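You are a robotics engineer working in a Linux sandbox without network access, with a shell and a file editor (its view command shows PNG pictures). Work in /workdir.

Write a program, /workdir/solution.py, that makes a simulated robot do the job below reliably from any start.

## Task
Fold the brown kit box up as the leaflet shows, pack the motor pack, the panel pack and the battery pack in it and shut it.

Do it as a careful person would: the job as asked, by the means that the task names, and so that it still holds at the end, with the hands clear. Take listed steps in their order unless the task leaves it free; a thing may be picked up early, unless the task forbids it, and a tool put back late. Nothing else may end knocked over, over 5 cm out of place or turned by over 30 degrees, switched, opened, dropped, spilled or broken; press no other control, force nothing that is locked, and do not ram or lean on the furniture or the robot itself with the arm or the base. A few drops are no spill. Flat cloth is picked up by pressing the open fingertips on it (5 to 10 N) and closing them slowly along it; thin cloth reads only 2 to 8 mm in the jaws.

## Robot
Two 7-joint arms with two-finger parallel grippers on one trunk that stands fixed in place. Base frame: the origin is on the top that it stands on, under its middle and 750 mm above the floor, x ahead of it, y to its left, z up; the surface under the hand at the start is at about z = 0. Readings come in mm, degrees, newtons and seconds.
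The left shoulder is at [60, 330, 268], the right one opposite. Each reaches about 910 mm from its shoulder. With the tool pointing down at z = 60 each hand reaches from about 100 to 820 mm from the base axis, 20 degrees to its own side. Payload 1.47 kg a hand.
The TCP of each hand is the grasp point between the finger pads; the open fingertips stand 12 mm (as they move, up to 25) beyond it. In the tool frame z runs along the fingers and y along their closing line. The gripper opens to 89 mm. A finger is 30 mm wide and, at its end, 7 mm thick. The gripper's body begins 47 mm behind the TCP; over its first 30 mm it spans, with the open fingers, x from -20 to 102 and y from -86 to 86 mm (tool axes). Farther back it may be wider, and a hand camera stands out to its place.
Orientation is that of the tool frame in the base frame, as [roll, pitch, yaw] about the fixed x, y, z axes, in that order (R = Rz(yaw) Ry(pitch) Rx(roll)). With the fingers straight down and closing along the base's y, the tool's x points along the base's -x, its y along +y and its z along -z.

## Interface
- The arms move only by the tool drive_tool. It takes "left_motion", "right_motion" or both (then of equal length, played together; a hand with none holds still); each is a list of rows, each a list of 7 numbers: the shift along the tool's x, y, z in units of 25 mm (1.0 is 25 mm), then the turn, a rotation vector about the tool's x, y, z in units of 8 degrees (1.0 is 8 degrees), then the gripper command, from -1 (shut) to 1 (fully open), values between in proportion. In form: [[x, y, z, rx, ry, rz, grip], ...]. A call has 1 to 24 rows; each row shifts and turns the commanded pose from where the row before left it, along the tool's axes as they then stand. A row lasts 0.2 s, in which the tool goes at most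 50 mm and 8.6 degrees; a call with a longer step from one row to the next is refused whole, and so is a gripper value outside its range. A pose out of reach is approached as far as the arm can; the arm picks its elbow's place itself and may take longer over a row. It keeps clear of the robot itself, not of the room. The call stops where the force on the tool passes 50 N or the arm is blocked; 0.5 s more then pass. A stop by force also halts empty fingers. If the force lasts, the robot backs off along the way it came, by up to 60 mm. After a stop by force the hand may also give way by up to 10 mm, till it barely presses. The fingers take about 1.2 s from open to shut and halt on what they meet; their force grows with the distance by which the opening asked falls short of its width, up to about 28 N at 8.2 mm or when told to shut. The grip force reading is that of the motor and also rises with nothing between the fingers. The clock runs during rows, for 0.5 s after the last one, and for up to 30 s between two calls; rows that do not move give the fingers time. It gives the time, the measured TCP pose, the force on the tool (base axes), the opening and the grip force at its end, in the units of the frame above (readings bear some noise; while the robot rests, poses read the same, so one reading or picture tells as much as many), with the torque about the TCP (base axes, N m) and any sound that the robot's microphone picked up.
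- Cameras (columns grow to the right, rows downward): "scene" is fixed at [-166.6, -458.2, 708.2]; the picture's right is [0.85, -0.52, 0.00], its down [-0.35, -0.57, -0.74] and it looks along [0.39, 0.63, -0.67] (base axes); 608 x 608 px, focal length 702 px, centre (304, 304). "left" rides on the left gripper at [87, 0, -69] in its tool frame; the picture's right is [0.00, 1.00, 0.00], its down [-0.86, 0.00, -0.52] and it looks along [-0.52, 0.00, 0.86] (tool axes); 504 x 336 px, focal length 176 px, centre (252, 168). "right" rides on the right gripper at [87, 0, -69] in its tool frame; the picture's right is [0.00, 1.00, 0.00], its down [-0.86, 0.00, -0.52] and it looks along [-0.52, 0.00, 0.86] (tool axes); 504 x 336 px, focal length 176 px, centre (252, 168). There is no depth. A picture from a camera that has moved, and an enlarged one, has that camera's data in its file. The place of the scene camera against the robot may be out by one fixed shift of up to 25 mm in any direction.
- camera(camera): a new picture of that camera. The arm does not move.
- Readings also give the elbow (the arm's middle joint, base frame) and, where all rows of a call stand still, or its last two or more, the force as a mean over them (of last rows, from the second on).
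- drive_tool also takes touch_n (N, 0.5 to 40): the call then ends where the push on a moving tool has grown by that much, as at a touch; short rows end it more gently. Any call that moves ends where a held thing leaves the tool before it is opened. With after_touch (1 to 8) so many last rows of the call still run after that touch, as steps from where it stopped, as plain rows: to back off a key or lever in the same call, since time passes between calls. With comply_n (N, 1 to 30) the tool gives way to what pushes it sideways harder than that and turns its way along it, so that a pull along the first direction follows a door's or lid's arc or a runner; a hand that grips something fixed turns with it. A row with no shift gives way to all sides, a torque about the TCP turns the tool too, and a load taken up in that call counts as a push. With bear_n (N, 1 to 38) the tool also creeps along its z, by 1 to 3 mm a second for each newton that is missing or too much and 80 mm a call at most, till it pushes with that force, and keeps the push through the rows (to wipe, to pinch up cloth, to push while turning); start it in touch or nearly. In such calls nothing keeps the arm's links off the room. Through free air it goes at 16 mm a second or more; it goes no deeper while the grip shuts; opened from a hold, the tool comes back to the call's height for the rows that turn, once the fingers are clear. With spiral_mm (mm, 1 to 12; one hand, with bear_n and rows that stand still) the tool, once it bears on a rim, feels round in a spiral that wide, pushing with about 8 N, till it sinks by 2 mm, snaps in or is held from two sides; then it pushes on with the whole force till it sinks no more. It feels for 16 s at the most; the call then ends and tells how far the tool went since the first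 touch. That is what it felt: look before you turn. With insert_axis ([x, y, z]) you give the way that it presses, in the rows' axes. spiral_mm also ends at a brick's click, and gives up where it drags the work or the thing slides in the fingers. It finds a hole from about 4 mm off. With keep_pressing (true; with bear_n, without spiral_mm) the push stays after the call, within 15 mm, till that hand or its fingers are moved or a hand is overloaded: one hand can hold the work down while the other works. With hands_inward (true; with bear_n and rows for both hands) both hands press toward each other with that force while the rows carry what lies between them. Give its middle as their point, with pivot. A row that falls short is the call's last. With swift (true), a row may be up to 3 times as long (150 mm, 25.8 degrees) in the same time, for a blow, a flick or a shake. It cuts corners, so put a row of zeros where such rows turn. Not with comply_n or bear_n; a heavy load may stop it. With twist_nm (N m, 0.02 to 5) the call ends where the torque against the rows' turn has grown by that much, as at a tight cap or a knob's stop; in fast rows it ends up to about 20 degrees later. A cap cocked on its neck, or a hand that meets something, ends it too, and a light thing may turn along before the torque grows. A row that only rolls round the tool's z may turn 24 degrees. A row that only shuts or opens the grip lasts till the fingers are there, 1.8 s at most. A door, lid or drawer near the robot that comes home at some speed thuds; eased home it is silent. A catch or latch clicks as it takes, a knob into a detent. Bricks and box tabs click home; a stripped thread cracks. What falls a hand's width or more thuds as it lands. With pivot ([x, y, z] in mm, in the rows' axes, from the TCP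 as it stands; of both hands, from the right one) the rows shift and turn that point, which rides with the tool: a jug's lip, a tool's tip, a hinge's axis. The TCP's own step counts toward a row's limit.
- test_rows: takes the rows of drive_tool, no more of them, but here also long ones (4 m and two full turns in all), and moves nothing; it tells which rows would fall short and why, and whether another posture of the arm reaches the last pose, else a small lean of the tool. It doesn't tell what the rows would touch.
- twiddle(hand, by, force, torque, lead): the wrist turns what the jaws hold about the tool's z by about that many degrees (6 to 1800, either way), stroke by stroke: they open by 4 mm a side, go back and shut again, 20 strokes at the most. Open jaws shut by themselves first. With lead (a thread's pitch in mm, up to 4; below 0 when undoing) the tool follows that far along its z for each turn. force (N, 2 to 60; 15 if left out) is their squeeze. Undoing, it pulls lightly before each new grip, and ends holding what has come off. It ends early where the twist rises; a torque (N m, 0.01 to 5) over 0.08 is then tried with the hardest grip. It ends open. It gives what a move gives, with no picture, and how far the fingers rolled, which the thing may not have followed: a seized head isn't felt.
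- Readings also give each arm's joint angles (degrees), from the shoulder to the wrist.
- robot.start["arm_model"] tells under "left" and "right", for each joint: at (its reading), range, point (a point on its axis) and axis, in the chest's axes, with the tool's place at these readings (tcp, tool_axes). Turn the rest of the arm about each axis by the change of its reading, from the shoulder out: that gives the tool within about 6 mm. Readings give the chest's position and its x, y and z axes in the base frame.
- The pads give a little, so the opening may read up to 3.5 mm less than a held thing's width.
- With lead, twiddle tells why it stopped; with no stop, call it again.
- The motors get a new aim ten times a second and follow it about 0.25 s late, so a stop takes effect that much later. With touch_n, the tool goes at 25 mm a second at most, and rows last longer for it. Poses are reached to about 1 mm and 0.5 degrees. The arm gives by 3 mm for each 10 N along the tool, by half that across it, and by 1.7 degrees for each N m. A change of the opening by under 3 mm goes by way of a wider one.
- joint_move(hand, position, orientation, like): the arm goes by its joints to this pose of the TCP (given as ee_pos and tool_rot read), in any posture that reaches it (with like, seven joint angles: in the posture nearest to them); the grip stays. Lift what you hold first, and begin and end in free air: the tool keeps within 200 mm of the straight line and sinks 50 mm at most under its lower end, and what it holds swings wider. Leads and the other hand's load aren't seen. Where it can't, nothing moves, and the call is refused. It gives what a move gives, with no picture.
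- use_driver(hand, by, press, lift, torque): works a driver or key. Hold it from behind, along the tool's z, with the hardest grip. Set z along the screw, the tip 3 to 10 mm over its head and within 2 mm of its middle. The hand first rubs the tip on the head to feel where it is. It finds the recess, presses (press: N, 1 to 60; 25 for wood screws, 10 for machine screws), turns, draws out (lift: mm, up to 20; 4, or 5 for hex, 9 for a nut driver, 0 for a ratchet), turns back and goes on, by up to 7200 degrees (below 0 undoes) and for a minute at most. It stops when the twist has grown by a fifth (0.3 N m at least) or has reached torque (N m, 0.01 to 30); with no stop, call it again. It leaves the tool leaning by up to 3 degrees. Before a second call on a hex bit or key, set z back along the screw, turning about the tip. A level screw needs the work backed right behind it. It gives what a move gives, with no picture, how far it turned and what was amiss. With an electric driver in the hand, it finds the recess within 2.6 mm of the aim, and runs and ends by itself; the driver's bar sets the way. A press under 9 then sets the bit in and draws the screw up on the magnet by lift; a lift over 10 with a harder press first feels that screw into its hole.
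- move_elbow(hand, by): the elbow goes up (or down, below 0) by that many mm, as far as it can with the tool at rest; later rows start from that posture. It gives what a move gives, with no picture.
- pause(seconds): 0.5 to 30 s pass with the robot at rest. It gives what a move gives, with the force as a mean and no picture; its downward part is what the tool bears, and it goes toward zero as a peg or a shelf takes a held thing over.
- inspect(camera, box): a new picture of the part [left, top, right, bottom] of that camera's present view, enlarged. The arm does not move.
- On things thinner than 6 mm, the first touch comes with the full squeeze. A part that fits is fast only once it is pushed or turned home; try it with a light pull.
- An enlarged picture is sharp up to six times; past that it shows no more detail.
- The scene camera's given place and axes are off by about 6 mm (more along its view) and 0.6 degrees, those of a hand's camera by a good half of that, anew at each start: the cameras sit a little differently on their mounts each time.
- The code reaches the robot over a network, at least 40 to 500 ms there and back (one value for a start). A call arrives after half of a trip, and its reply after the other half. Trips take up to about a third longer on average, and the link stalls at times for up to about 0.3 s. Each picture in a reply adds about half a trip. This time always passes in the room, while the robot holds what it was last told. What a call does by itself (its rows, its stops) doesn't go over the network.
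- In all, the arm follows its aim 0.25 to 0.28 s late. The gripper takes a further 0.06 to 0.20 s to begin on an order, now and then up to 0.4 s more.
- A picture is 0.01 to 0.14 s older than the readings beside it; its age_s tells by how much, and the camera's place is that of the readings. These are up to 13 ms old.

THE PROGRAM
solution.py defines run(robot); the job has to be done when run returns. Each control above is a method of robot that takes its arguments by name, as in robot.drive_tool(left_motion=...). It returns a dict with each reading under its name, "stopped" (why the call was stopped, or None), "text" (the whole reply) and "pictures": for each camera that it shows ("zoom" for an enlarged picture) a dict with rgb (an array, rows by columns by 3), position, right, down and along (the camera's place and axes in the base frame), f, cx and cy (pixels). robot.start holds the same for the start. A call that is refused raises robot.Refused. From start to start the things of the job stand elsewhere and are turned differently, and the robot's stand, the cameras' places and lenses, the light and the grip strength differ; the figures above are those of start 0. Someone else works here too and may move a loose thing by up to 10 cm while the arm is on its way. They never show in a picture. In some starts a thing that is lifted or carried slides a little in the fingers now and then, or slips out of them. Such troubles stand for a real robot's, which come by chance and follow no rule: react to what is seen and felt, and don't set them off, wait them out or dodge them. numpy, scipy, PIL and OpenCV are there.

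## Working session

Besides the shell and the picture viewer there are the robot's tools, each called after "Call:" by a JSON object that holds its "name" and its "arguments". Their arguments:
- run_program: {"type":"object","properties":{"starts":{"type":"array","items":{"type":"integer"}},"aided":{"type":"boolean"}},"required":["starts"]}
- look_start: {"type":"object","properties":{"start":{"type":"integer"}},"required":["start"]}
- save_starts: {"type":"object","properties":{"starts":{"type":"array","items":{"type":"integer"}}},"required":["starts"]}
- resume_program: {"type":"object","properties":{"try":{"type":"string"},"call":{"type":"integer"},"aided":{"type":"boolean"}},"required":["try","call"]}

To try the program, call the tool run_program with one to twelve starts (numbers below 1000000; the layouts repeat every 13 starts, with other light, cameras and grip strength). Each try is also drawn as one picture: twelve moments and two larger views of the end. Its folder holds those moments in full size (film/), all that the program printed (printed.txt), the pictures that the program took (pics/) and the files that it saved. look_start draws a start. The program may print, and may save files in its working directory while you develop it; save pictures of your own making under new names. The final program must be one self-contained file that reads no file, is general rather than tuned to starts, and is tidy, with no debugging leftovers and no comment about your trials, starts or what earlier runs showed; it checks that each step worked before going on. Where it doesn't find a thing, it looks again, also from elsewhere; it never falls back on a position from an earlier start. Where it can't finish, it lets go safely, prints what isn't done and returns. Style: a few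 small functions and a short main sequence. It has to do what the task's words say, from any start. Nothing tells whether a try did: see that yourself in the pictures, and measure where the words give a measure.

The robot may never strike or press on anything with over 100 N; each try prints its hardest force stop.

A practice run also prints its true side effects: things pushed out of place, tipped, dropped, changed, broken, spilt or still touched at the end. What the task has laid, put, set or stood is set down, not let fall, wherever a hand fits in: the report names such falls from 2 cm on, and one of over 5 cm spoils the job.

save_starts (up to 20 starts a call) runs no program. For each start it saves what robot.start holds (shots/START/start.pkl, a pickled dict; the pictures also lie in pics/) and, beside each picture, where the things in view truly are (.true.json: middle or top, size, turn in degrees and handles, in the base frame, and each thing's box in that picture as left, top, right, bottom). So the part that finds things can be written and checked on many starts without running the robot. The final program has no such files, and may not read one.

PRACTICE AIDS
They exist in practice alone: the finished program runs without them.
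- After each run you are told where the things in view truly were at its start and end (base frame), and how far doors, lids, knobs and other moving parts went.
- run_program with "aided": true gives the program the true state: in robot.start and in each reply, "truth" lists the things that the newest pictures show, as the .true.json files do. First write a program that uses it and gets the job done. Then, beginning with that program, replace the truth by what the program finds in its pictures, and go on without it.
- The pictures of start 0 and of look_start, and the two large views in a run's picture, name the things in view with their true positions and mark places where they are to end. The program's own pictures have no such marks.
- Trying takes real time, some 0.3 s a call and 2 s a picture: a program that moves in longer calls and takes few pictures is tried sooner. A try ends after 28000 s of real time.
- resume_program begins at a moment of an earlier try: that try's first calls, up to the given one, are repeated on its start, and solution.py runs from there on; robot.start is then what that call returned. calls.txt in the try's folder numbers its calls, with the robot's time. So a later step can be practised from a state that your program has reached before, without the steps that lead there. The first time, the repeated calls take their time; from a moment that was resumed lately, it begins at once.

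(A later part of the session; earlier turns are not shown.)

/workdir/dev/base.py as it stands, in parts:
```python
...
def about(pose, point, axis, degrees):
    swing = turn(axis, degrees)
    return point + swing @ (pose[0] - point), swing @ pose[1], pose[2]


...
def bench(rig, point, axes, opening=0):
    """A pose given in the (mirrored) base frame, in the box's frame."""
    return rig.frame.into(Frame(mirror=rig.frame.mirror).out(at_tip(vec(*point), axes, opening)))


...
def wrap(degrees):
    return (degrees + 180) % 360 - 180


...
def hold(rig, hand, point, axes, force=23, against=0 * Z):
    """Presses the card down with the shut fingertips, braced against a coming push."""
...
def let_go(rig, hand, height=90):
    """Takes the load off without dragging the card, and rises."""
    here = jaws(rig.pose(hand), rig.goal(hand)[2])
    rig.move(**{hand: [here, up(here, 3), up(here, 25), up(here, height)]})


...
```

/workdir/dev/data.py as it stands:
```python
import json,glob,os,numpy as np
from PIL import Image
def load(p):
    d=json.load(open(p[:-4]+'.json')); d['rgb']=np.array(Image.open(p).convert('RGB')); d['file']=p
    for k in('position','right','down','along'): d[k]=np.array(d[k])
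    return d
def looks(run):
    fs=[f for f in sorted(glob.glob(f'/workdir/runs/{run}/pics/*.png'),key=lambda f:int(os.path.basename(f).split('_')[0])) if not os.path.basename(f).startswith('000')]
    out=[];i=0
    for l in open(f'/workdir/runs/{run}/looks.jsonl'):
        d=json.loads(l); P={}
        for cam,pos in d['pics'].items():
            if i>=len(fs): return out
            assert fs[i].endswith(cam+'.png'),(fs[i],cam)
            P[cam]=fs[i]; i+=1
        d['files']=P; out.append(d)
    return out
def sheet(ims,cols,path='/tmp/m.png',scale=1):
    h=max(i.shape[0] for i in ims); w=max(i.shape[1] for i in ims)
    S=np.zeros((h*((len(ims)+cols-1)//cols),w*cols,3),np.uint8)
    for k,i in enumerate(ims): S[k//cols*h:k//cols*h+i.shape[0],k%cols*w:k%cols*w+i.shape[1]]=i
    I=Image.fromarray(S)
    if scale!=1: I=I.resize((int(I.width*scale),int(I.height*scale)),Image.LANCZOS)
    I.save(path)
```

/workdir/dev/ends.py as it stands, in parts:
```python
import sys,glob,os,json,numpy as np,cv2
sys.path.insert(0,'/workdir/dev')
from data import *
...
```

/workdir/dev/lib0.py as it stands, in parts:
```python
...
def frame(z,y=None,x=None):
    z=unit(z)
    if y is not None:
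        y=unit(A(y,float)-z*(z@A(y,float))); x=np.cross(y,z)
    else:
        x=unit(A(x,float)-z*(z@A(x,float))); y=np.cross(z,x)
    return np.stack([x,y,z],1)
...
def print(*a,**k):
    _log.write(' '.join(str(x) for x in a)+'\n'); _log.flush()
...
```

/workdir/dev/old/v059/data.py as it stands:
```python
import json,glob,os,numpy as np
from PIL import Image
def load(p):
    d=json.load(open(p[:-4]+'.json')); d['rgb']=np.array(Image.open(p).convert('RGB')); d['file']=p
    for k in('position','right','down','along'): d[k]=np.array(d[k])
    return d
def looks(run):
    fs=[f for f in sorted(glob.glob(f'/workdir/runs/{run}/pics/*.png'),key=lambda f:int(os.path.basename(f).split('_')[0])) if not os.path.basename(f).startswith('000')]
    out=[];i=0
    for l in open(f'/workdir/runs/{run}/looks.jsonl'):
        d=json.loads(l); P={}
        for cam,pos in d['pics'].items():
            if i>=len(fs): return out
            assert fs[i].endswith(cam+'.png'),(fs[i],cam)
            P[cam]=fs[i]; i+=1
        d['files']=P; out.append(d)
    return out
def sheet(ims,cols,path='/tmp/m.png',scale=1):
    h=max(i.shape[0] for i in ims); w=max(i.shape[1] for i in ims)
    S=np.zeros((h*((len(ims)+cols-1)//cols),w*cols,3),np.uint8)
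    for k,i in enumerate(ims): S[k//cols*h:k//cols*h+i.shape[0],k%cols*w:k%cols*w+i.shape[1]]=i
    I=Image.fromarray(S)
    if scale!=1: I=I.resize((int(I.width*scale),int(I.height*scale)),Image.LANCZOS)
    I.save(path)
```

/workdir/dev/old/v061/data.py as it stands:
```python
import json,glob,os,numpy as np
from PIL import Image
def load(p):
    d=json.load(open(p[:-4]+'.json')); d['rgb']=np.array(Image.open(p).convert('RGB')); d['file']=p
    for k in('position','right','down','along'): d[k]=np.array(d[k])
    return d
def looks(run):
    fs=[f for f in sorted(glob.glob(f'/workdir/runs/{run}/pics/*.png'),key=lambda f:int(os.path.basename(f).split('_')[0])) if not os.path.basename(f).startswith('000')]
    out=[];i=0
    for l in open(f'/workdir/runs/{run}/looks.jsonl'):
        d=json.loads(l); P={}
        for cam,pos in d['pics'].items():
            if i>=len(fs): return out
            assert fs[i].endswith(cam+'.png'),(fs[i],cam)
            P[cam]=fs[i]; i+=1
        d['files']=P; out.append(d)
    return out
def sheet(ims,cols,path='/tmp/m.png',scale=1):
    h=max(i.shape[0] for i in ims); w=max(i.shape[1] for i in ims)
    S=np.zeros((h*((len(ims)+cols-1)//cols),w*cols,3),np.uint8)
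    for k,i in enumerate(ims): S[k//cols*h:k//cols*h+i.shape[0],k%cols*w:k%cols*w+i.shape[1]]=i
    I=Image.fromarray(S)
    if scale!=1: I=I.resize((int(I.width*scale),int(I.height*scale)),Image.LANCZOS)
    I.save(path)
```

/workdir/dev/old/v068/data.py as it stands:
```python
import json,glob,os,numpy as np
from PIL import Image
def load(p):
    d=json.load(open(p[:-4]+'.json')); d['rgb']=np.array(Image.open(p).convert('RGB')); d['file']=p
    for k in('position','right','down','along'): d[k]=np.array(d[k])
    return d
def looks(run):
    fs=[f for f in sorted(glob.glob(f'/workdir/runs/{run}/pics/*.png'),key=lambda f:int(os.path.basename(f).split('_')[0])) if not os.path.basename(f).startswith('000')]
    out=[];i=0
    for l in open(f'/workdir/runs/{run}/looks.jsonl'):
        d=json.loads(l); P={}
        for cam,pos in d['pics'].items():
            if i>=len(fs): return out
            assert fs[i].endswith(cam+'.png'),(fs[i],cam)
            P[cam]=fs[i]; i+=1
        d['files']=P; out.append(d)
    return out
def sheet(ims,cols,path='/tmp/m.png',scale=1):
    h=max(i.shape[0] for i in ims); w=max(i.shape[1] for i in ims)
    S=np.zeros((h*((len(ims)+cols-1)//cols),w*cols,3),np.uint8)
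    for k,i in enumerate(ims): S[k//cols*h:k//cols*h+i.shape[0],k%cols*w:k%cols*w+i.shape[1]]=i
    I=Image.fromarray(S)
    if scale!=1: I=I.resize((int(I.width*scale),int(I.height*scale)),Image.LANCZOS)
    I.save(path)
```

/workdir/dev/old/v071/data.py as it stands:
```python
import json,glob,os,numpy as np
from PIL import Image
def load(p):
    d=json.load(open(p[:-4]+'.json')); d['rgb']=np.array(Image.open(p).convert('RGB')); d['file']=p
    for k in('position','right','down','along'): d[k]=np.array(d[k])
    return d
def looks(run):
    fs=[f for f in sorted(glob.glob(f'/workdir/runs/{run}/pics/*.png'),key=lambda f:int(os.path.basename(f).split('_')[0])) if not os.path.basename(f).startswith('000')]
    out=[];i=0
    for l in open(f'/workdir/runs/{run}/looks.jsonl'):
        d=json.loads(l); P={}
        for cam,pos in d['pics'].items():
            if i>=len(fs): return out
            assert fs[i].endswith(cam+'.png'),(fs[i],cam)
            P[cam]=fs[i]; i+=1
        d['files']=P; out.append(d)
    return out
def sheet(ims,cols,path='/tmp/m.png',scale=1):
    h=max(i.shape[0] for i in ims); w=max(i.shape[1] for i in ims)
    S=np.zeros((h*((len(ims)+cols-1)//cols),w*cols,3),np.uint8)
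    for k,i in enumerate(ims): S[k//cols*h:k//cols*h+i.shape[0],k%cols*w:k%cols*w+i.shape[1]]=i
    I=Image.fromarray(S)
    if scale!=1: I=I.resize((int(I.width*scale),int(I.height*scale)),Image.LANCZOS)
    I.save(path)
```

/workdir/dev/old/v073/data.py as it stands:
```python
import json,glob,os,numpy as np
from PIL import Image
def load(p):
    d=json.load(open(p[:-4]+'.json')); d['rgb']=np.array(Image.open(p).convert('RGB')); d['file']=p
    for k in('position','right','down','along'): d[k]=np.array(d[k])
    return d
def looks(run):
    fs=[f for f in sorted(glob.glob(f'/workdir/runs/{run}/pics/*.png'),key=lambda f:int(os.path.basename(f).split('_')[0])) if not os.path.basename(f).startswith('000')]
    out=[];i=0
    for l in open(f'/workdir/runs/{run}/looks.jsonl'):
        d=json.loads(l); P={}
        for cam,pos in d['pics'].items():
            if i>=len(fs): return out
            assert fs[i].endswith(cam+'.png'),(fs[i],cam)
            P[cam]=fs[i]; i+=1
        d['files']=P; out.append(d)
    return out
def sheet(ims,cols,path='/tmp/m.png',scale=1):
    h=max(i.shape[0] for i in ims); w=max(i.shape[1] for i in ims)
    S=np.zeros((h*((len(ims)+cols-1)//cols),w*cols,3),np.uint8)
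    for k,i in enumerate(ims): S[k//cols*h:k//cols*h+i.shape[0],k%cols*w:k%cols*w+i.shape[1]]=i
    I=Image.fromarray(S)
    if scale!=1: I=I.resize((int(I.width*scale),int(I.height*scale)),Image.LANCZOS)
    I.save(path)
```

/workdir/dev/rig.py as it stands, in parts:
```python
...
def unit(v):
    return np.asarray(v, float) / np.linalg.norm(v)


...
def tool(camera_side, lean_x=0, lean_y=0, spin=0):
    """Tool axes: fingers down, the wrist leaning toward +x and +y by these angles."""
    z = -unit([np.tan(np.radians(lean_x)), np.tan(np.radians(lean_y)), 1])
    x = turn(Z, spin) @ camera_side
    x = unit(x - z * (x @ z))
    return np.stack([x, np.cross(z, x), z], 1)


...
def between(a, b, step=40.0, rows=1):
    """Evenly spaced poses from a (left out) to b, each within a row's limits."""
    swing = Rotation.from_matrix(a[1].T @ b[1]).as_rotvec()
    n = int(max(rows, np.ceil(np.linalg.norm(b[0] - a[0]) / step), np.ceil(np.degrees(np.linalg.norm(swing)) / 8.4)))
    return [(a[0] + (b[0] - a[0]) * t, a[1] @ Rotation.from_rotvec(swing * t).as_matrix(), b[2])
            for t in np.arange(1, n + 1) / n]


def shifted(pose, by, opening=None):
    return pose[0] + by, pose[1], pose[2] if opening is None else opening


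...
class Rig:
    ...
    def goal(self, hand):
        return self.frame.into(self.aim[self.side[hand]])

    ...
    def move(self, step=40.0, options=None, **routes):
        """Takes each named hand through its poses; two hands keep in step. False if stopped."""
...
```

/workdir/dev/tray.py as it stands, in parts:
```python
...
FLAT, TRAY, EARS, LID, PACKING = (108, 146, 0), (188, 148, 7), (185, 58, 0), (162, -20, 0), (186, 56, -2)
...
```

View /tmp/ends.png

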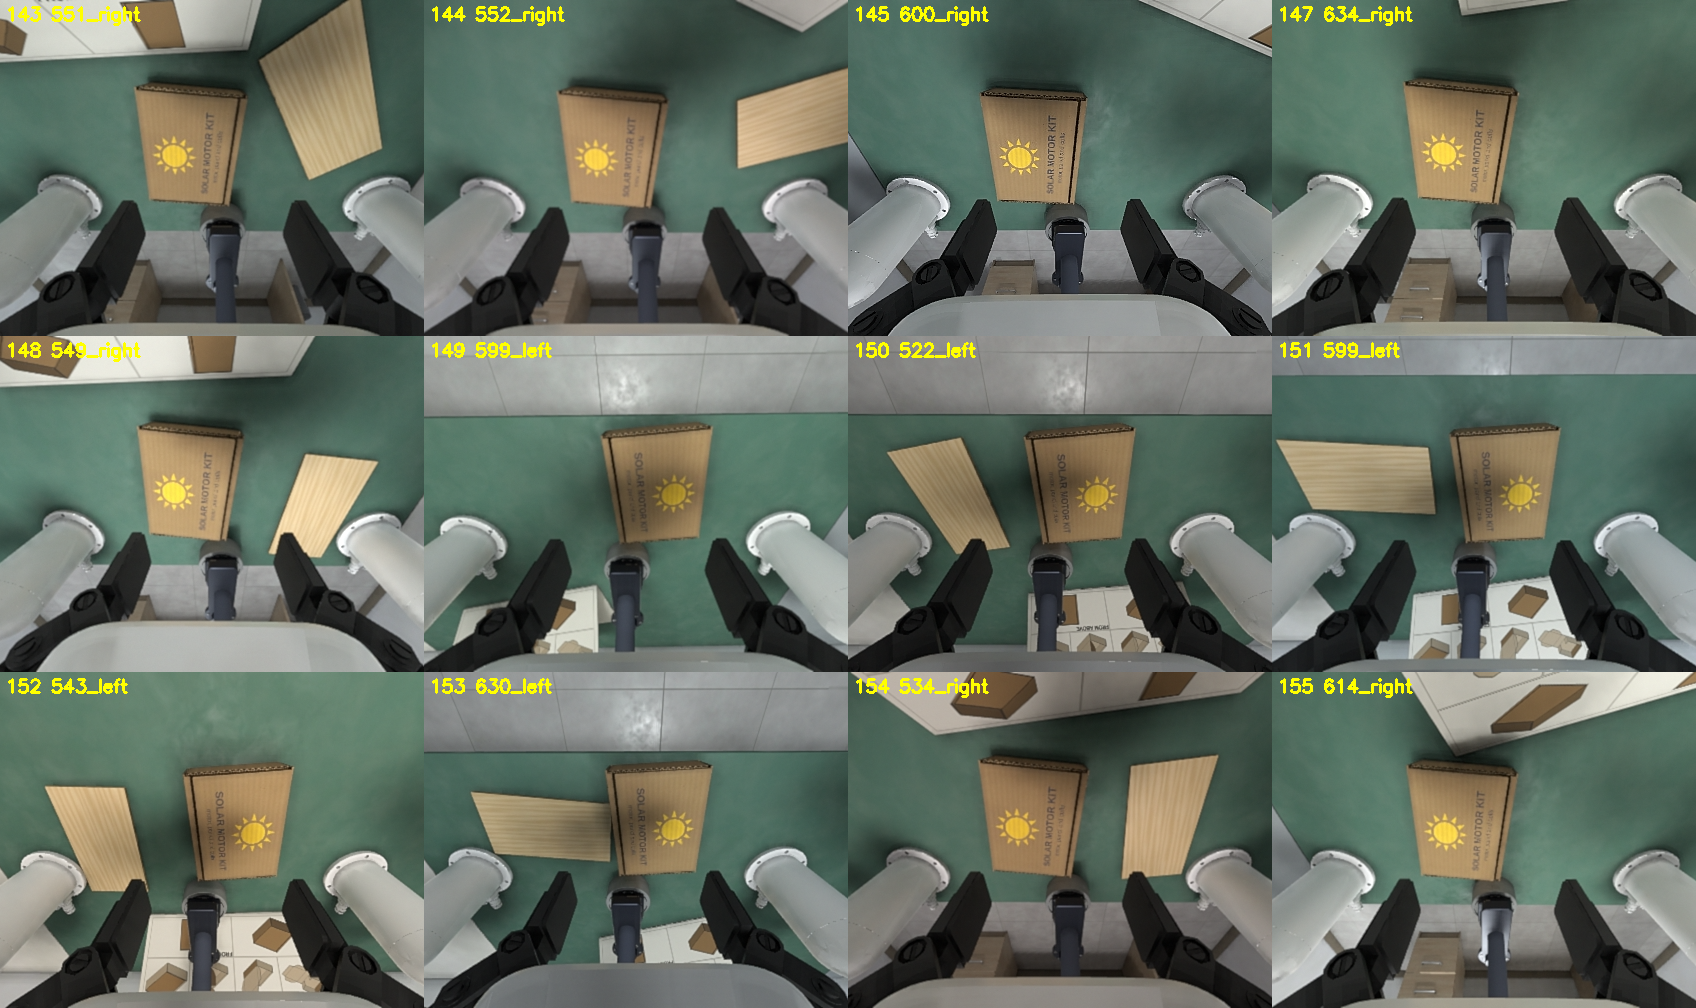

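View /workdir/runs/080_start154/film.png

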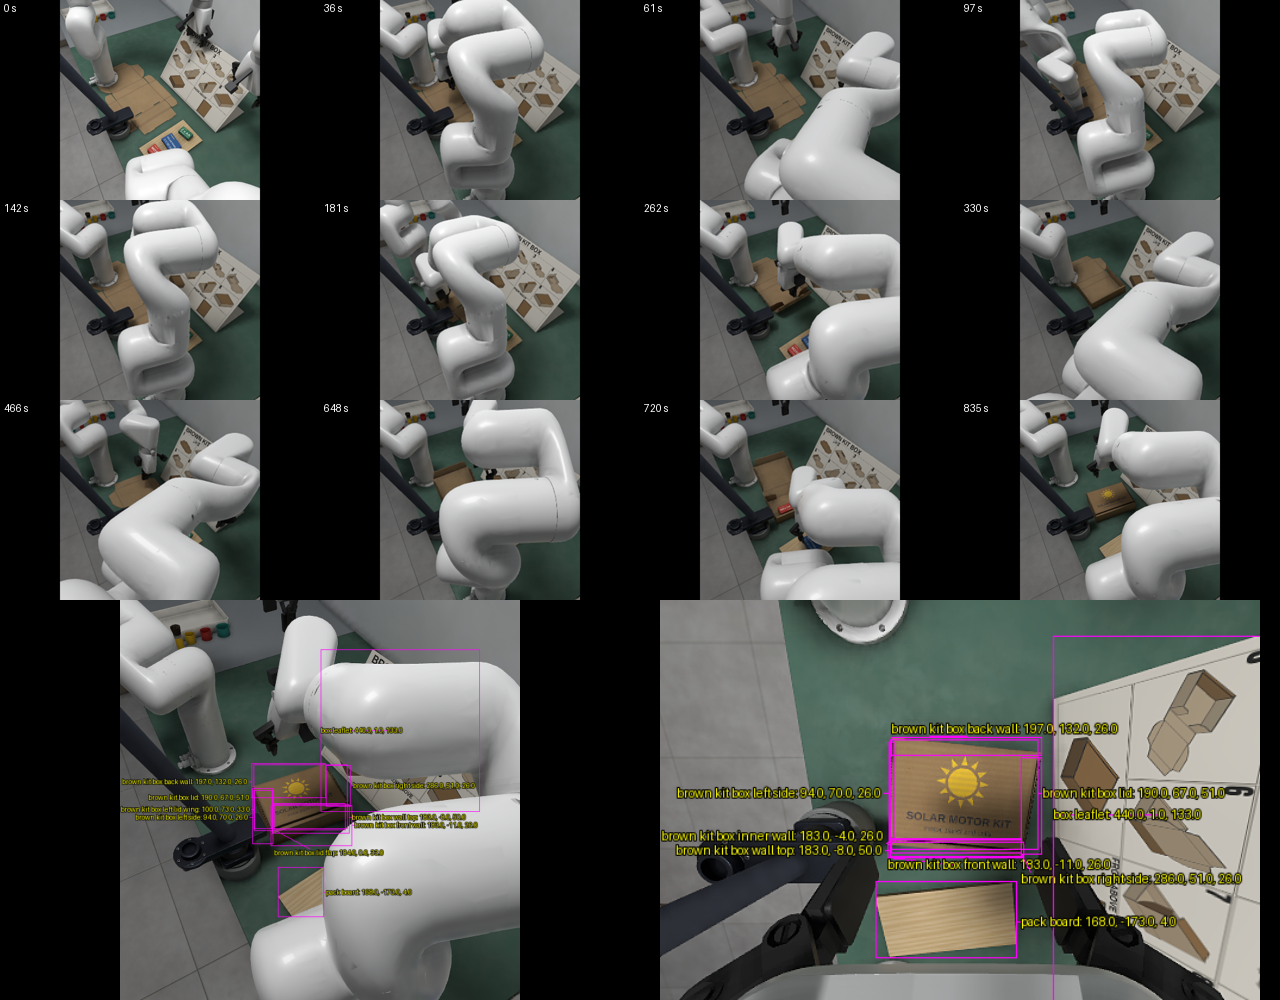

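```bash
cd /workdir; for s in 145 155; do echo == $s; cat runs/080_start$s/printed.txt; head -60 runs/080_start$s/calls.txt | tr '\n' ';' ; echo; ls runs/080_start$s/pics | grep png | head -30 | tr '\n' ' '; done; cat dev/b.sh dev/sum.sh dev/v.sh dev/c.sh; ls runs/079_start142; grep -l "drag_blank" runs/07*/printed.txt
```

```text
== 145
drag_blank: stopped in row 16 (right hand): the force on the tool passed its limit at 50 N (the readings are from after the stop); the commanded pose is now the measured one
1 1.3 s drive_tool;2 5.4 s joint_move;3 9.2 s joint_move;4 9.4 s camera;5 9.8 s camera;6 11.7 s drive_tool;7 15.2 s drive_tool;8 17.1 s joint_move;9 17.4 s camera;10 17.7 s camera;11 22.0 s drive_tool;12 22.2 s camera;13 22.5 s camera;14 23.9 s drive_tool;15 25.3 s drive_tool;16 26.2 s drive_tool;17 27.2 s drive_tool;18 28.1 s drive_tool;19 29.1 s drive_tool;20 30.0 s drive_tool;21 33.8 s drive_tool;22 35.4 s drive_tool;23 36.9 s drive_tool;24 39.2 s drive_tool;25 40.3 s drive_tool;26 41.9 s drive_tool;27 42.1 s camera;28 42.5 s camera;29 46.8 s drive_tool;30 47.2 s camera;31 47.5 s camera;32 48.9 s drive_tool;33 50.3 s drive_tool;34 51.3 s drive_tool;35 52.2 s drive_tool;36 57.9 s drive_tool;37 60.2 s drive_tool;38 61.9 s drive_tool;39 62.8 s drive_tool;40 64.3 s drive_tool;41 64.6 s camera;42 65.0 s camera;43 69.2 s drive_tool;44 69.4 s camera;45 69.9 s camera;46 71.5 s drive_tool;47 73.0 s drive_tool;48 73.9 s drive_tool;49 74.8 s drive_tool;50 80.4 s drive_tool;51 81.3 s drive_tool;52 82.8 s drive_tool;53 84.0 s drive_tool;54 85.6 s drive_tool;55 85.8 s camera;56 86.1 s camera;57 90.3 s drive_tool;58 90.5 s camera;59 90.9 s camera;60 92.2 s drive_tool;
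000_left.png 000_right.png 000_scene.png 005_left.png 006_right.png 012_left.png 013_right.png 015_left.png 016_right.png 034_left.png 035_right.png 038_left.png 039_right.png 052_left.png 053_right.png 055_left.png 056_right.png 069_left.png 070_right.png 072_left.png 073_right.png 086_left.png 087_right.png 088_left.png 089_right.png 091_right.png 094_right.png 096_right.png 100_left.png 102_left.png == 155
drag_blank: stopped in row 18 (right hand): the force on the tool passed its limit at 50 N (the readings are from after the stop); the commanded pose is now the measured one
1 1.3 s drive_tool;2 5.4 s joint_move;3 8.9 s joint_move;4 9.0 s camera;5 9.1 s camera;6 11.2 s drive_tool;7 14.8 s drive_tool;8 16.4 s joint_move;9 16.5 s camera;10 16.7 s camera;11 20.8 s drive_tool;12 20.9 s camera;13 21.1 s camera;14 22.2 s drive_tool;15 23.5 s drive_tool;16 24.3 s drive_tool;17 25.1 s drive_tool;18 25.9 s drive_tool;19 26.7 s drive_tool;20 32.1 s drive_tool;21 34.3 s drive_tool;22 35.7 s drive_tool;23 36.7 s drive_tool;24 38.1 s drive_tool;25 38.2 s camera;26 38.3 s camera;27 43.0 s drive_tool;28 43.1 s camera;29 43.3 s camera;30 44.4 s drive_tool;31 45.8 s drive_tool;32 46.5 s drive_tool;33 47.3 s drive_tool;34 51.3 s drive_tool;35 52.5 s drive_tool;36 53.9 s drive_tool;37 56.1 s drive_tool;38 56.9 s drive_tool;39 58.3 s drive_tool;40 58.4 s camera;41 58.5 s camera;42 62.8 s drive_tool;43 62.9 s camera;44 63.0 s camera;45 64.2 s drive_tool;46 65.5 s drive_tool;47 66.3 s drive_tool;48 67.1 s drive_tool;49 67.9 s drive_tool;50 68.7 s drive_tool;51 73.0 s drive_tool;52 74.4 s drive_tool;53 75.4 s drive_tool;54 77.0 s drive_tool;55 77.0 s camera;56 77.2 s camera;57 81.3 s drive_tool;58 81.3 s camera;59 81.5 s camera;60 82.6 s drive_tool;
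000_left.png 000_right.png 000_scene.png 005_left.png 006_right.png 012_left.png 013_right.png 015_left.png 016_right.png 031_left.png 032_right.png 034_left.png 036_right.png 049_left.png 050_right.png 053_left.png 054_right.png 067_left.png 068_right.png 071_left.png 072_right.png 084_left.png 085_right.png 086_left.png 087_right.png 089_right.png 092_right.png 094_right.png 098_left.png 101_left.png #!/bin/bash
cd /workdir; dev/mk.sh dev/rig.py dev/dbg.py dev/see.py dev/base.py dev/look.py dev/tray.py dev/lid.py dev/packs.py dev/main.py dev/dbg2.py; python3 -c "import os;os.chdir('/tmp');exec(open('/workdir/solution.py').read())"
#!/bin/bash
cd /workdir; for d in $(ls -d runs/$1*| sort -V); do echo "## $d $(grep '====' $d/log.txt | tail -1)"; grep -B1 -A1 -E 'FAILED|TROUBLE|AGAIN' $d/log.txt | grep -v '^--' | grep -v '^   !' | sed 's/ e\[[^]]*\]//g; s/  */ /g' | cut -c1-${2:-240} | head -${3:-8}; grep -q Traceback $d/printed.txt && tail -4 $d/printed.txt; grep -A1 'shut_lid done' $d/log.txt | tail -1; done; date
#!/bin/bash
# v.sh run from nlines
cd /workdir; echo "## $1"; sed -n "/${2:-VARIANT}/,\$p" runs/$1/log.txt | sed 's/j\[[^]]*\]//g; s/ [0-9]*s / /; s/\.[0-9]*//g; s/  */ /g; s/\[ /[/g; s/ \]/]/g; s/ o0//g; s/ e\[0 0 0\]//g' | grep -v "^behind\|^bring" | head -${3:-22} | cut -c1-170
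#!/bin/bash
sed 's/j\[[^]]*\]//g; s/ [0-9]*s / /; s/  */ /g; s/\[ /[/g; s/ \]/]/g; s/ o0//g; s/\. / /g; s/\.\]/]/g' | cut -c1-${1:-150}
calls.txt
film
film.png
log.txt
looks.jsonl
pics
printed.txt
solution.py
runs/070_start80/printed.txt
runs/070_start84/printed.txt
runs/073_start108/printed.txt
runs/073_start110/printed.txt
```

```bash
cd /workdir; cat > /tmp/s.py <<'E'
import sys; sys.path.insert(0,'/workdir/dev')
from data import *
import cv2
ims=[]
for s,fs in ((145,['000_scene','012_left','013_right','016_right','034_left','035_right']),(155,['000_scene','012_left','013_right','049_left','050_right','068_right'])):
    for f in fs:
        im=load(f'/workdir/runs/080_start{s}/pics/{f}.png')['rgb']
        if 'scene' in f: im=cv2.resize(im[100:505],(504,336))
        im=im.copy(); cv2.putText(im,f'{s} {f}',(5,20),0,.6,(255,255,0),2); ims.append(im)
sheet(ims,3)
E
python3 /tmp/s.py; for r in 070_start80 070_start84 073_start108 073_start110; do grep drag_blank runs/$r/printed.txt | cut -c1-150; done; grep -n -m40 "" runs/079_start142/log.txt | cut -c1-220
```

```text
drag_blank: stopped in row 10 (right hand): the force on the tool passed its limit at 50 N (the readings are from after the stop); the commanded pose 
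drag_blank: stopped in row 4 (left hand): the force on the tool passed its limit at 50 N (the readings are from after the stop); the commanded pose is
drag_blank: stopped in row 5 (right hand): the force on the tool passed its limit at 50 N (the readings are from after the stop); the commanded pose i
drag_blank: stopped in row 3 (left hand): the force on the tool passed its limit at 50 N (the readings are from after the stop); the commanded pose is
1:  see find_blank True err[-0.   3.3] -0.1 moved [  97.9 -159.9] 
2:reset 18s  F[107.7 201.9 231.4] e[0. 0. 0.] F[-1  0  0] o89 j[ 64 -26  14 146  14  42 -22]  box[ 0 -3  2] 0
3:  see look_round True err[-3.1 -1. ] 0.0 moved [-3.  -4.3] 
4:bring [117.4 288.2   0. ] -20.040087699224955
5:  see look True err[-6.9 -5. ] -1.0 BIGERR moved [-3.9 -3.9] 
6:hold 31s  F[41.5 27.6 29.5] e[-0.6  3.   1.5] F[ 0 -1  9] o0 j[ 61 -18  19 172  -2  35 -29]  box[6 6 2] 1
7:dragged 40s  F[114.  200.2  29.8] e[-0.5 -0.1  1.8] F[-3 -6 17] o0  box[ 75 145   2] 6
8:  see look_round True err[ 1.4 -5. ] 2.0 BIGERR moved [ 77.6 141.6] 
9:bring [ 59.3 145.8   0. ] -27.040166707471485
10:  see look True err[-10.2  -0.5] 0.5 BIGERR moved [-11.6   4.8] 
11:hold 56s  F[-24.6 -44.1  29.8] e[0.9 0.4 2.5] F[-2  0  9] o0 j[ 60  -5  25 160  -8  36 -24]  box[10  0  2] -0
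12:dragged 64s  F[ 47.4 124.6  29.5] e[ 1.2 -0.9  2.2] F[-2 -4 11] o0  box[ 64 107   2] -3
13:  see look_round True err[0.1 1.8] 0.5 moved [ 64.3 108.4] 
14:bring [ 0.8 34.6  0. ] -22.476791426280045
15:  see look True err[ 4.5 -0.7] 0.4 BIGERR moved [ 4.4 -2.5] 
16:hold 84s  F[ -8.  -44.8  29.8] e[1.  1.3 4.5] F[-2 -1 10] o0 j[ 61  18  21 131 -19  46 -16]  box[-4  2  2] -0
17:dragged 86s  F[-7.2 -4.7 29.9] e[ 0.4 -1.4  4.6] F[ 0 -4 11] o0  box[-2 28  2] -0
18:  see look_round True err[ 0.3 -0.6] -0.7 moved [-1.7 27.2] 
19:bring [-2.1  9.9  0. ] -21.316106660895855
20:  see look True err[ 1.2 -0.7] 0.1 moved [ 0.9 -0.1] 
21:  see look_round True err[ 0.7 -1.2] -0.1 moved [ 0.3 -0. ] 
22:==== survey done, calls 78
23:state 130s   box[-1  1  2] 0
24:bring [-2.3 10.5  0. ] -21.939958048781165
25:  see look True err[ 0.3 -0.7] -0.2 moved [-0.4  0.5] 
26:hold 155s  N[-76.8  -0.7  27.7] e[-6.5 -5.7  8.4] F[-7 -1 22] o0 j[  51  -22   56  170   26   36 -100]  box[ 0 -1  2] 0
27:table 158s  F[133.3 -10.3  25.2] e[ 0.7 -0.3  1.9] F[ 2 -2  4] o45 j[ 71  32  -2 109   7  43 -47]  box[ 0 -1  2] 0
28:swept 160s  F[122.7 -10.5  25.7] e[ 5.1 -0.5  0.5] F[8 1 0] o46  box[ 0 -1  2] 0
29:lean 163s  F[121.4 -11.6  27.1] e[ 8.3 -1.6  1.9] F[14  0  1] o47 j[ 72  30  -2 112   6  41 -46]  fs=3 box[ 0 -2  2] 0
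30:  high -0.1 off 1.7 more 9.8
31:first 164s  F[113.5 -11.9  51.3] e[ 6.2 -1.9  1.5] F[10 -1  2] o47  fs=33 box[ 0 -2  2] -1
32:  off 0.6
33:released 166s  F[125.9  -9.8  26.8] e[0. 0. 0.] F[ 0  0 -1] o45  fs=12 box[ 0 -2  2] -1
34:folded 172s  F[ 61.2 -10.   49.9] e[ 7.7 -0.   8.1] F[ 7 -6 14] o25 j[ 71  25   1 114  13  51 -48]  fbe=-20 ffe=-20 fs=144 box[ 0 -2  1] -1
35:left 175s  F[ 93.6 -11.  132.3] e[0. 0. 0.] F[-1  0  0] o40  fbe=-9 ffe=-9 fs=76 box[ 0 -2  2] -1
36:  see look True err[ 0.9 -0.3] 0.5 moved [ 0.8 -1.8] fs=76/76 ffe=-11/-9 fbe=-9/-9
37:beside 181s  F[112.2 -97.3  36.4] e[0. 0. 0.] F[ 1 -1  0] o0 j[ 66  20  -3 125   9  42 -56]  ffe=7 fs=83 box[-1  0  2] -1
38:ear in 186s  F[ 72.9 -51.8  41.1] e[0. 0. 0.] F[-1 -1  0] o0 j[ 72  20  -2 124  10  42 -49]  ffe=144 fs=71 box[-1  0  2] -1
39:ear out 188s  F[  76.1 -106.1   90.6] e[0. 0. 0.] F[0 0 0] o0  ffe=77 box[-1  0  2] -1
40:reset 204s  N[234.2 116.5 342.2] e[0. 0. 0.] F[0 0 0] o88 j[ 54 -60 -27 135 -24 101  34]  box[0 1 2] -1
```

View /tmp/m.png

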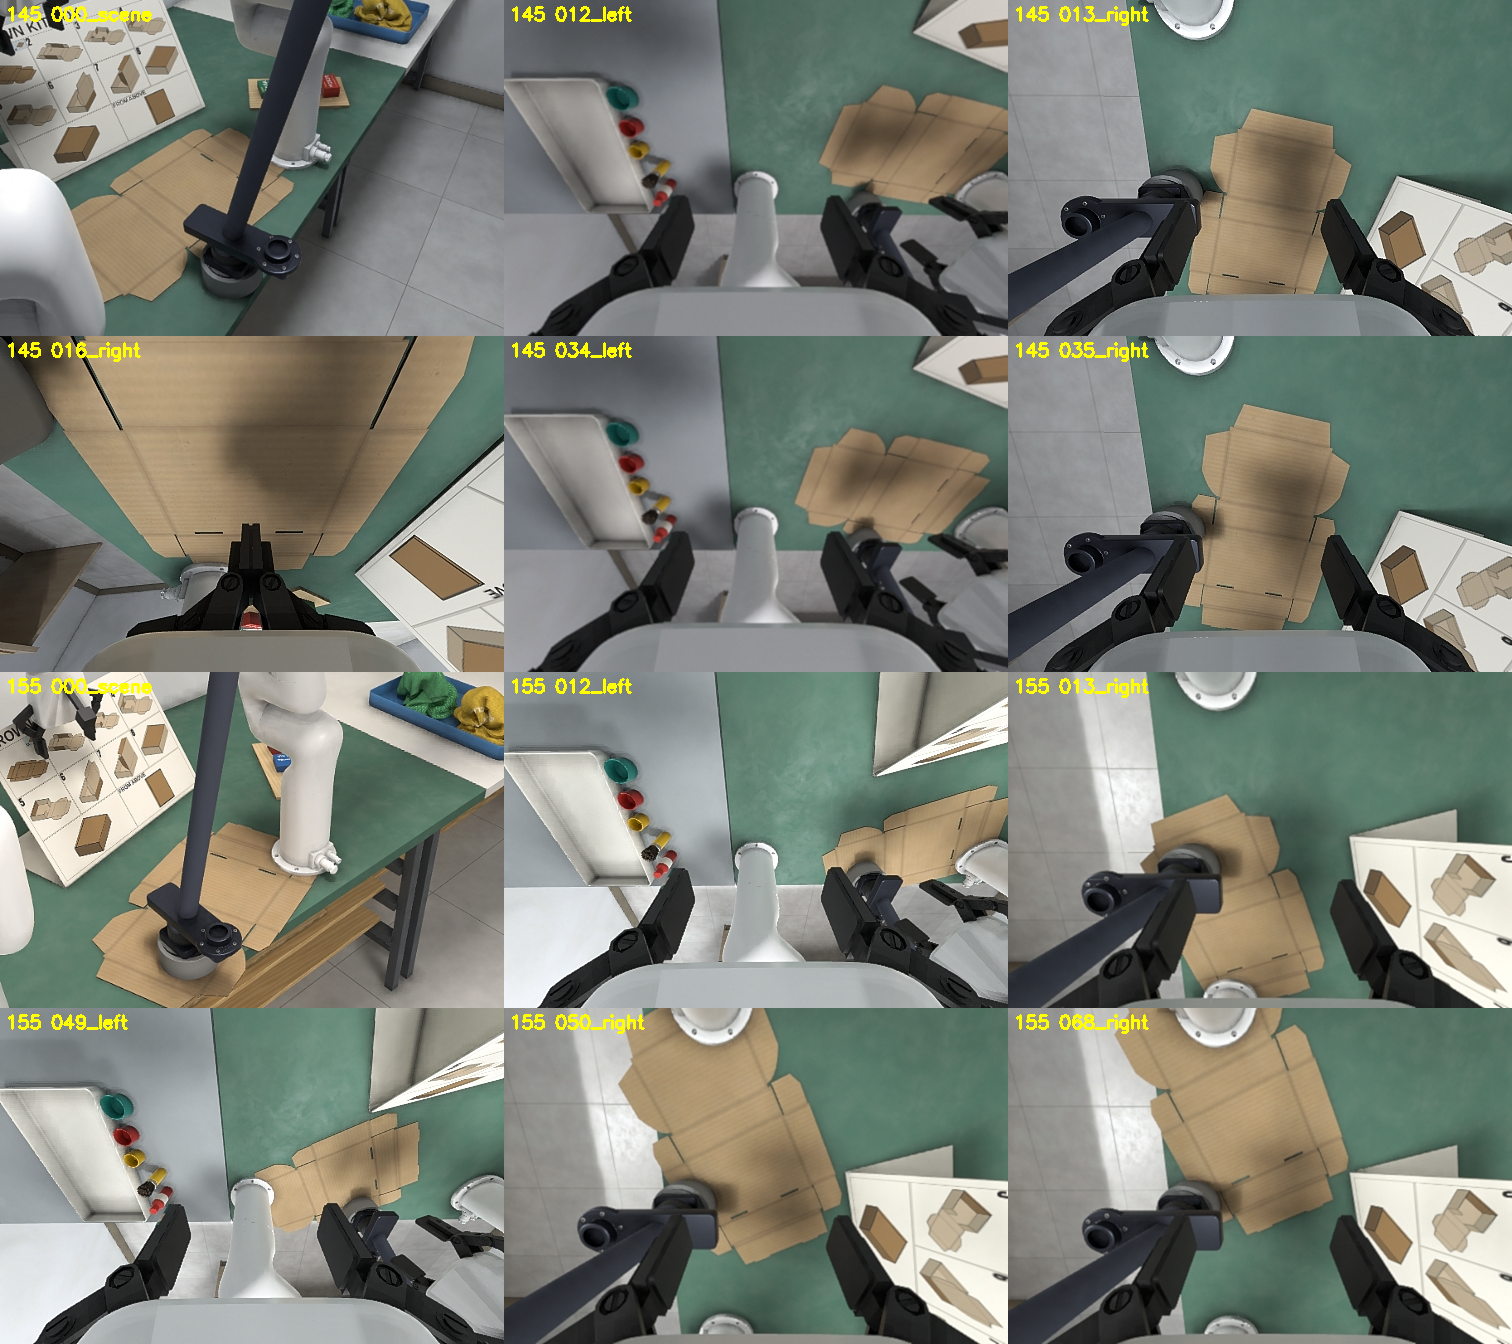

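```bash
cd /workdir; tail -75 runs/080_start154/calls.txt | head -48 | tr '\n' ';'; echo; ls runs/080_start154/pics | grep png | tail -24 | tr '\n' ' '; cat dev/dbg.py | head -80; cat dev/dbg2.py
```

```text
410 709.5 s drive_tool;411 711.8 s drive_tool;412 713.7 s drive_tool;413 713.9 s camera;414 714.7 s camera;415 718.1 s drive_tool;416 718.3 s camera;417 719.6 s drive_tool;418 719.8 s camera;419 721.9 s drive_tool;420 722.8 s drive_tool;421 726.0 s drive_tool;422 727.9 s drive_tool;423 729.0 s drive_tool;424 732.2 s drive_tool;425 732.4 s camera;426 732.7 s camera;427 736.8 s drive_tool;428 738.9 s drive_tool;429 740.2 s drive_tool;430 740.4 s camera;431 741.4 s camera;432 745.5 s drive_tool;433 745.7 s camera;434 746.9 s drive_tool;435 747.1 s camera;436 749.1 s drive_tool;437 750.0 s drive_tool;438 753.2 s drive_tool;439 755.1 s drive_tool;440 756.3 s drive_tool;441 760.4 s drive_tool;442 760.7 s camera;443 761.0 s camera;444 764.4 s drive_tool;445 766.3 s drive_tool;446 767.9 s drive_tool;447 768.2 s camera;448 770.0 s drive_tool;449 773.1 s drive_tool;450 773.3 s camera;451 773.6 s camera;452 776.8 s drive_tool;453 777.0 s camera;454 778.1 s drive_tool;455 781.2 s drive_tool;456 787.8 s drive_tool;457 788.0 s camera;
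449_right.png 457_left.png 458_right.png 462_right.png 463_right.png 465_right.png 467_right.png 475_left.png 476_right.png 480_right.png 481_right.png 483_right.png 485_right.png 493_left.png 494_right.png 498_right.png 501_left.png 502_right.png 504_right.png 508_left.png 509_right.png 531_left.png 532_right.png 534_right.png import json
np.set_printoptions(precision=1, suppress=True, linewidth=220)
_log=open('log.txt','w'); _looks=open('looks.jsonl','w')
def log(*a):
    _log.write(' '.join(str(x) for x in a)+'\n'); _log.flush()
_seen={}; _last=['']
def truth(rig):
    T={t['name'].replace('brown kit box ',''):t for t in rig.robot.truth}; _seen.update(T); return T
def true_angles(rig,T):
    m=1 if cos(_seen['brown kit box']['yaw'])>0 else -1; A={}
    for n,t in T.items():
        if 'now' in t:
            w=n.replace('lid wing','wing').replace('lid flap','flap').split()
            if w[0] in('left','right'): w[0]='far' if (w[0]=='right')==(m>0) else 'near'
            A[' '.join(w)]=t['now']
    return A
def angles(rig):
    T=truth(rig); m=rig.frame.mirror
    if 'brown kit box' not in _seen: return ''
    A=true_angles(rig,_seen); old=getattr(rig,'_A',{}); rig._A={**old}
    s=''
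    for n,a in sorted(A.items()):
        if abs(a-old.get(n,0))>2.5:
            s+=f" {''.join(x[0] for x in n.split()) if ' ' in n else n}{'g' if 'wing' in n else ''}={a:.0f}"; rig._A[n]=a
    if 'brown kit box' in T:
        t=T['brown kit box']; c=rig.frame.axes.T@(vec(*t['centre'])-rig.frame.origin); dy=wrap(t['yaw']-rig.frame.yaw-(180 if m<0 else 0))
        s+=f" box{np.round(c).astype(int)} {dy*m:.0f}"+(f" t{t['tilt']}" if t['tilt'] else '')
    return s
def st(rig,tag,hands='NF',j=False):
    if tag=='home' and j==1 and rig.pose(hands)[0][2]>200: return
    s=''
    if tag=='state': rig._A={}
    for h in hands:
        p=rig.pose(h); s+=f" {h}{p[0]} e{p[0]-rig.goal(h)[0]} F{np.round(rig.force(h)).astype(int)} o{p[2]:.0f}"
        if j: s+=f" j{np.round(rig.joints(h)).astype(int)}"
    log(tag,f"{rig.reply['time']:.0f}s",s,angles(rig))
def record(rig,tag,pics,**more):
    import inspect
    truth(rig)
    _looks.write(json.dumps(dict(tag=tag,by=[f.function for f in inspect.stack()[3:8]],time=rig.reply['time'],mirror=rig.frame.mirror,truth=_seen,
        pics={k:[float(v) for v in p['position']] for k,p in pics.items()},**more))+'\n'); _looks.flush()
class Count:
    def __init__(s,r,n=0): s.r=r; s.n=n; s.start=r.start; s.Refused=r.Refused; s.truth=r.start.get('truth',[])
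    def __getattr__(s,k):
        f=getattr(s.r,k)
        def g(**a):
            s.n+=1
            r=f(**a); s.truth=r.get('truth',[]); _seen.update({t['name'].replace('brown kit box ',''):t for t in s.truth})
            for l in r.get('text','').split('\n') if k not in('camera','inspect','test_rows') else []:
                if l and not l.startswith(('stops so','time','left_','right_','chest','left joints','right joints','head pan')) and 'changed by as much' not in l: log('   !',s.n,l.replace('; the commanded pose is now the measured one','')[:200])
            return r
        return g
_init=Rig.__init__
Rig.__init__=lambda s,r:_init(s,Count(r))


_snap,_recognise,_find_packs=snap,recognise,find_packs
def snap(rig,hand):
    v=_snap(rig,hand); record(rig,'snap',{rig.side[hand]:v.picture},angle={k:float(a) for k,a in rig.angle.items()},frame=[*map(float,rig.frame.origin[:2]),float(rig.frame.yaw)]); return v
def short(n): return (''.join(x[0] for x in n.split()) if ' ' in n else n)+('g' if 'wing' in n else '')
def recognise(rig,views,frames,expected):
    import inspect
    old=rig.frame; ok=_recognise(rig,views,frames,expected); f=rig.frame; s=''; A={}; by=inspect.stack()[1].function
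    if 'brown kit box' in _seen:
        t=_seen['brown kit box']; e=f.axes.T@(f.origin-t['centre']); dy=wrap(f.yaw-t['yaw']+(180 if f.mirror<0 else 0))
        s=f"err{e[:2]} {dy:.1f}"+(' BIGERR' if (np.hypot(*e[:2])>3.5 or abs(dy)>1.5) and by!='find_blank' else ''); A=true_angles(rig,_seen)
    log('  see',by,ok,s,'moved',(old.axes.T@(f.origin-old.origin))[:2],' '.join(f"{short(n)}={rig.angle[n]:.0f}/{A.get(n,0):.0f}" for n in expected))
    return ok
def find_packs(rig,names=PACKS):
    P=_find_packs(rig,names); s=''
    for name,p in P.items():
        s+=f" | {name[:3]} {np.round(p.bottom).astype(int)} y{p.yaw:.0f} h{p.size[2]:.0f} s{p.score:.2f}"
        if name in _seen:
            t=_seen[name]; c=rig.frame.axes.T@(vec(*t['centre'])-rig.frame.origin)
            s+=f" err{np.round(p.bottom+Z*p.size[2]/2-c).astype(int)} {(azimuth(rig.frame.axes@p.axes[:,0])-t['yaw']+90)%180-90:.0f}"+(f" tilt{t['tilt']}" if t['tilt'] else '')
    log('  packs',s); return P

_find_blank=find_blank
def find_blank(rig):
    _find_blank(rig); c=_seen['brown kit box']['centre']
    k=int(np.argmin([np.hypot(c[0]-x,c[1]-y)+abs(wrap(w-_seen['brown kit box']['yaw'])) for x,y,w in((163,152,0),(180,150,-16),(164,-141,-12),(174,145,-12),(152,-148,-22),(175,171,-4),(120,182,175),(70,-152,-177),(151,-144,-176),(195,-161,161),(73,-180,-172),(158,107,7),(99,-163,20))]))
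    rig.k=k
    print(k)
```

```bash
cd /workdir; cat > /tmp/s.py <<'E'
import sys; sys.path.insert(0,'/workdir/dev')
from data import *
import cv2
ims=[]
for f in ['485_right','493_left','494_right','498_right']:
    im=load(f'/workdir/runs/080_start154/pics/{f}.png')['rgb']
    im=cv2.resize(im,None,fx=1.6,fy=1.6,interpolation=cv2.INTER_CUBIC); cv2.putText(im,f'{f}',(5,20),0,.6,(255,255,0),2); ims.append(im)
sheet(ims,2)
E
python3 /tmp/s.py
cat > solution.py <<'E'
import numpy as np
def run(robot):
    r=robot.start
    print({k:r[k] for k in r if k.startswith('right') })
    for i in range(22):
        r=robot.drive_tool(right_motion=[[0,0,0.2 if i>1 else 0.6,0,0,0,-1]],touch_n=5)
        print(i,r['right_ee_pos'],r['right_contact_force'],r['right_ft_torque'],r['right_opening'],r['stopped'])
        if r['stopped']:
            robot.camera(camera='right'); robot.camera(camera='left'); robot.camera(camera='scene')
            print([ (t['name'],t.get('centre'),t.get('tilt'),t.get('yaw')) for t in robot.camera(camera='right').get('truth',[]) if 'pack' in t['name'] or 'ear' in t['name']])
            break
E
```

```text
(no output)
```

View /tmp/m.png

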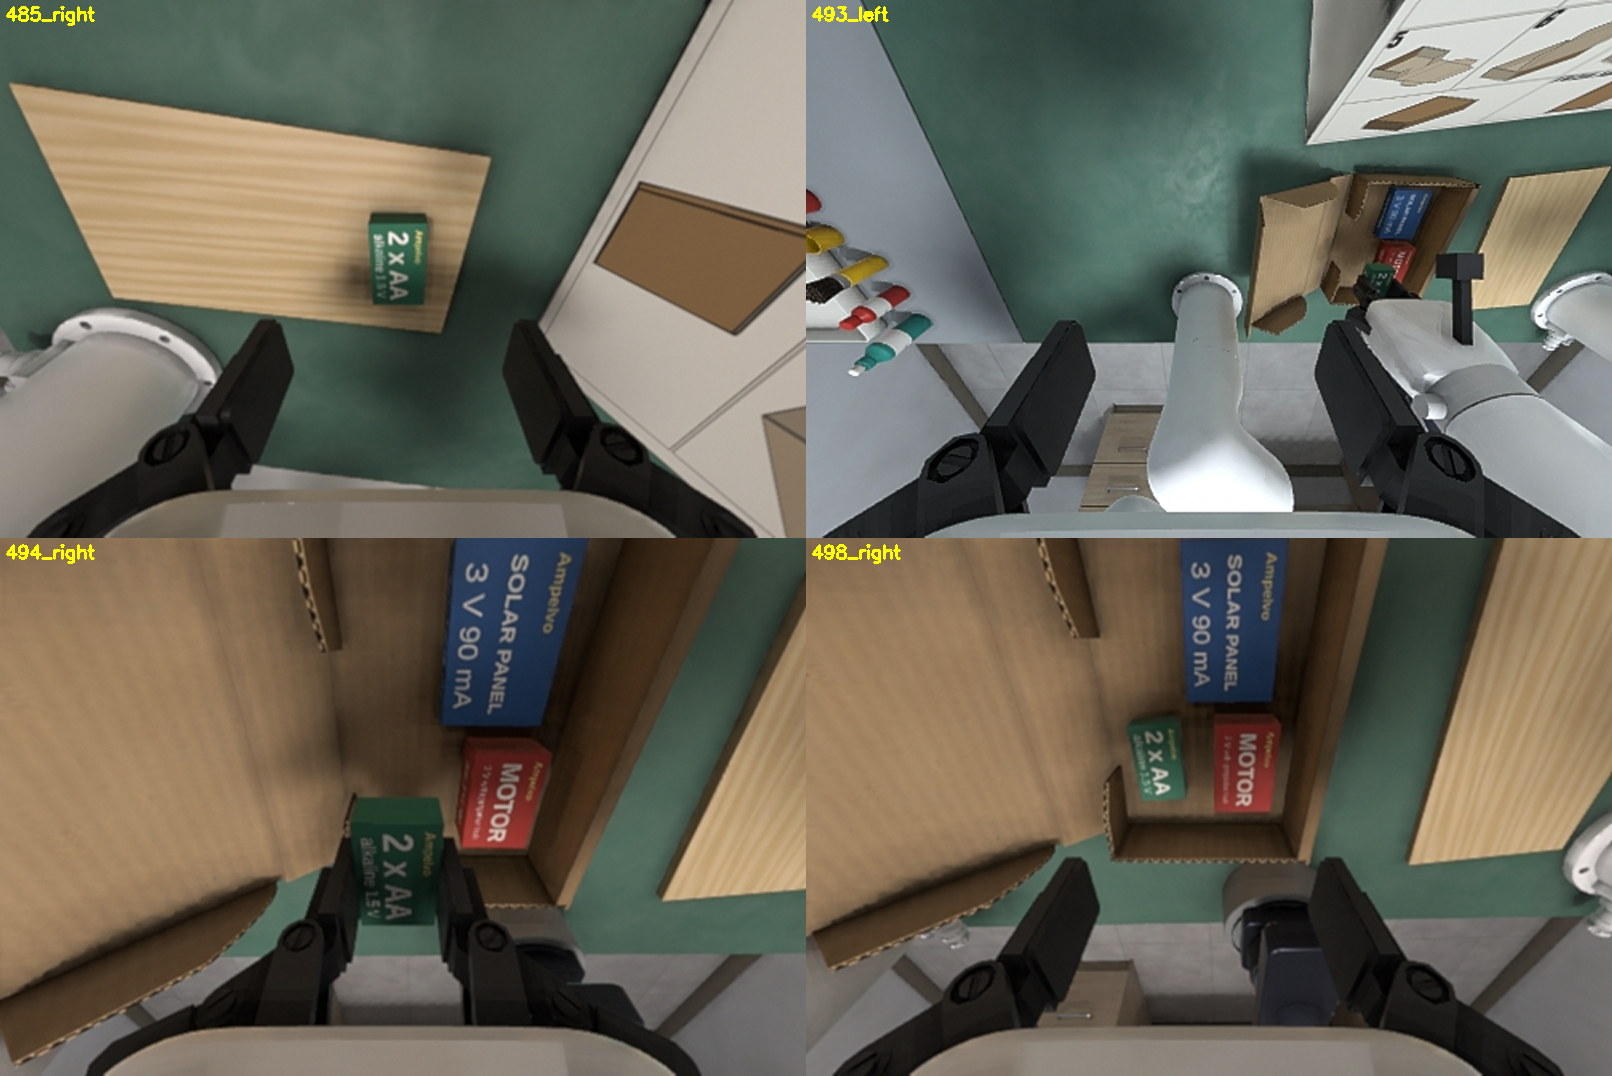

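```bash
cd /workdir; cp dev/old/v080/solution.py solution.py; cat >> solution.py <<'E'


_drag = drag_blank
def drag_blank(rig, way):
    far = np.linalg.norm(way)
    way = way / far * min(1.15 * far + 3, 190)
    point = np.clip(bench(rig, (135, 60, 0), tool(X))[0] - way, (-70, -50, 3), (70, 50, 3))
    hold(rig, 'F', point, tool(Y, 0, 14 * max(0, unit(way)[1])), 10)
    here, askew = rig.goal('F'), np.clip(wrap(rig.frame.yaw) * rig.frame.mirror, -far / 6, far / 6)
    s = rig.side['F']
    def show(tag):
        r = rig.reply
        print(tag, *[np.round(r[s + k]).astype(int).tolist() for k in ('_ee_pos', '_contact_force', '_joint angles', '_elbow')], r[s + '_ft_torque'], r['stopped'] and r['stopped'][:40])
    show('start')
    path = between(here, shifted(about(here, point, Z, -askew), way), 6)
    try:
        for i in range(0, len(path), 4):
            rig.move(step=6.01, F=path[i:i + 4])
            show(i + 4)
    except Failed:
        show('stop')
        rig.robot.camera(camera='scene')
        raise
    let_go(rig, 'F', 60)
STEPS = ((lambda rig: None, FLAT, {}, {}),)
E
```

```text
(no output)
```

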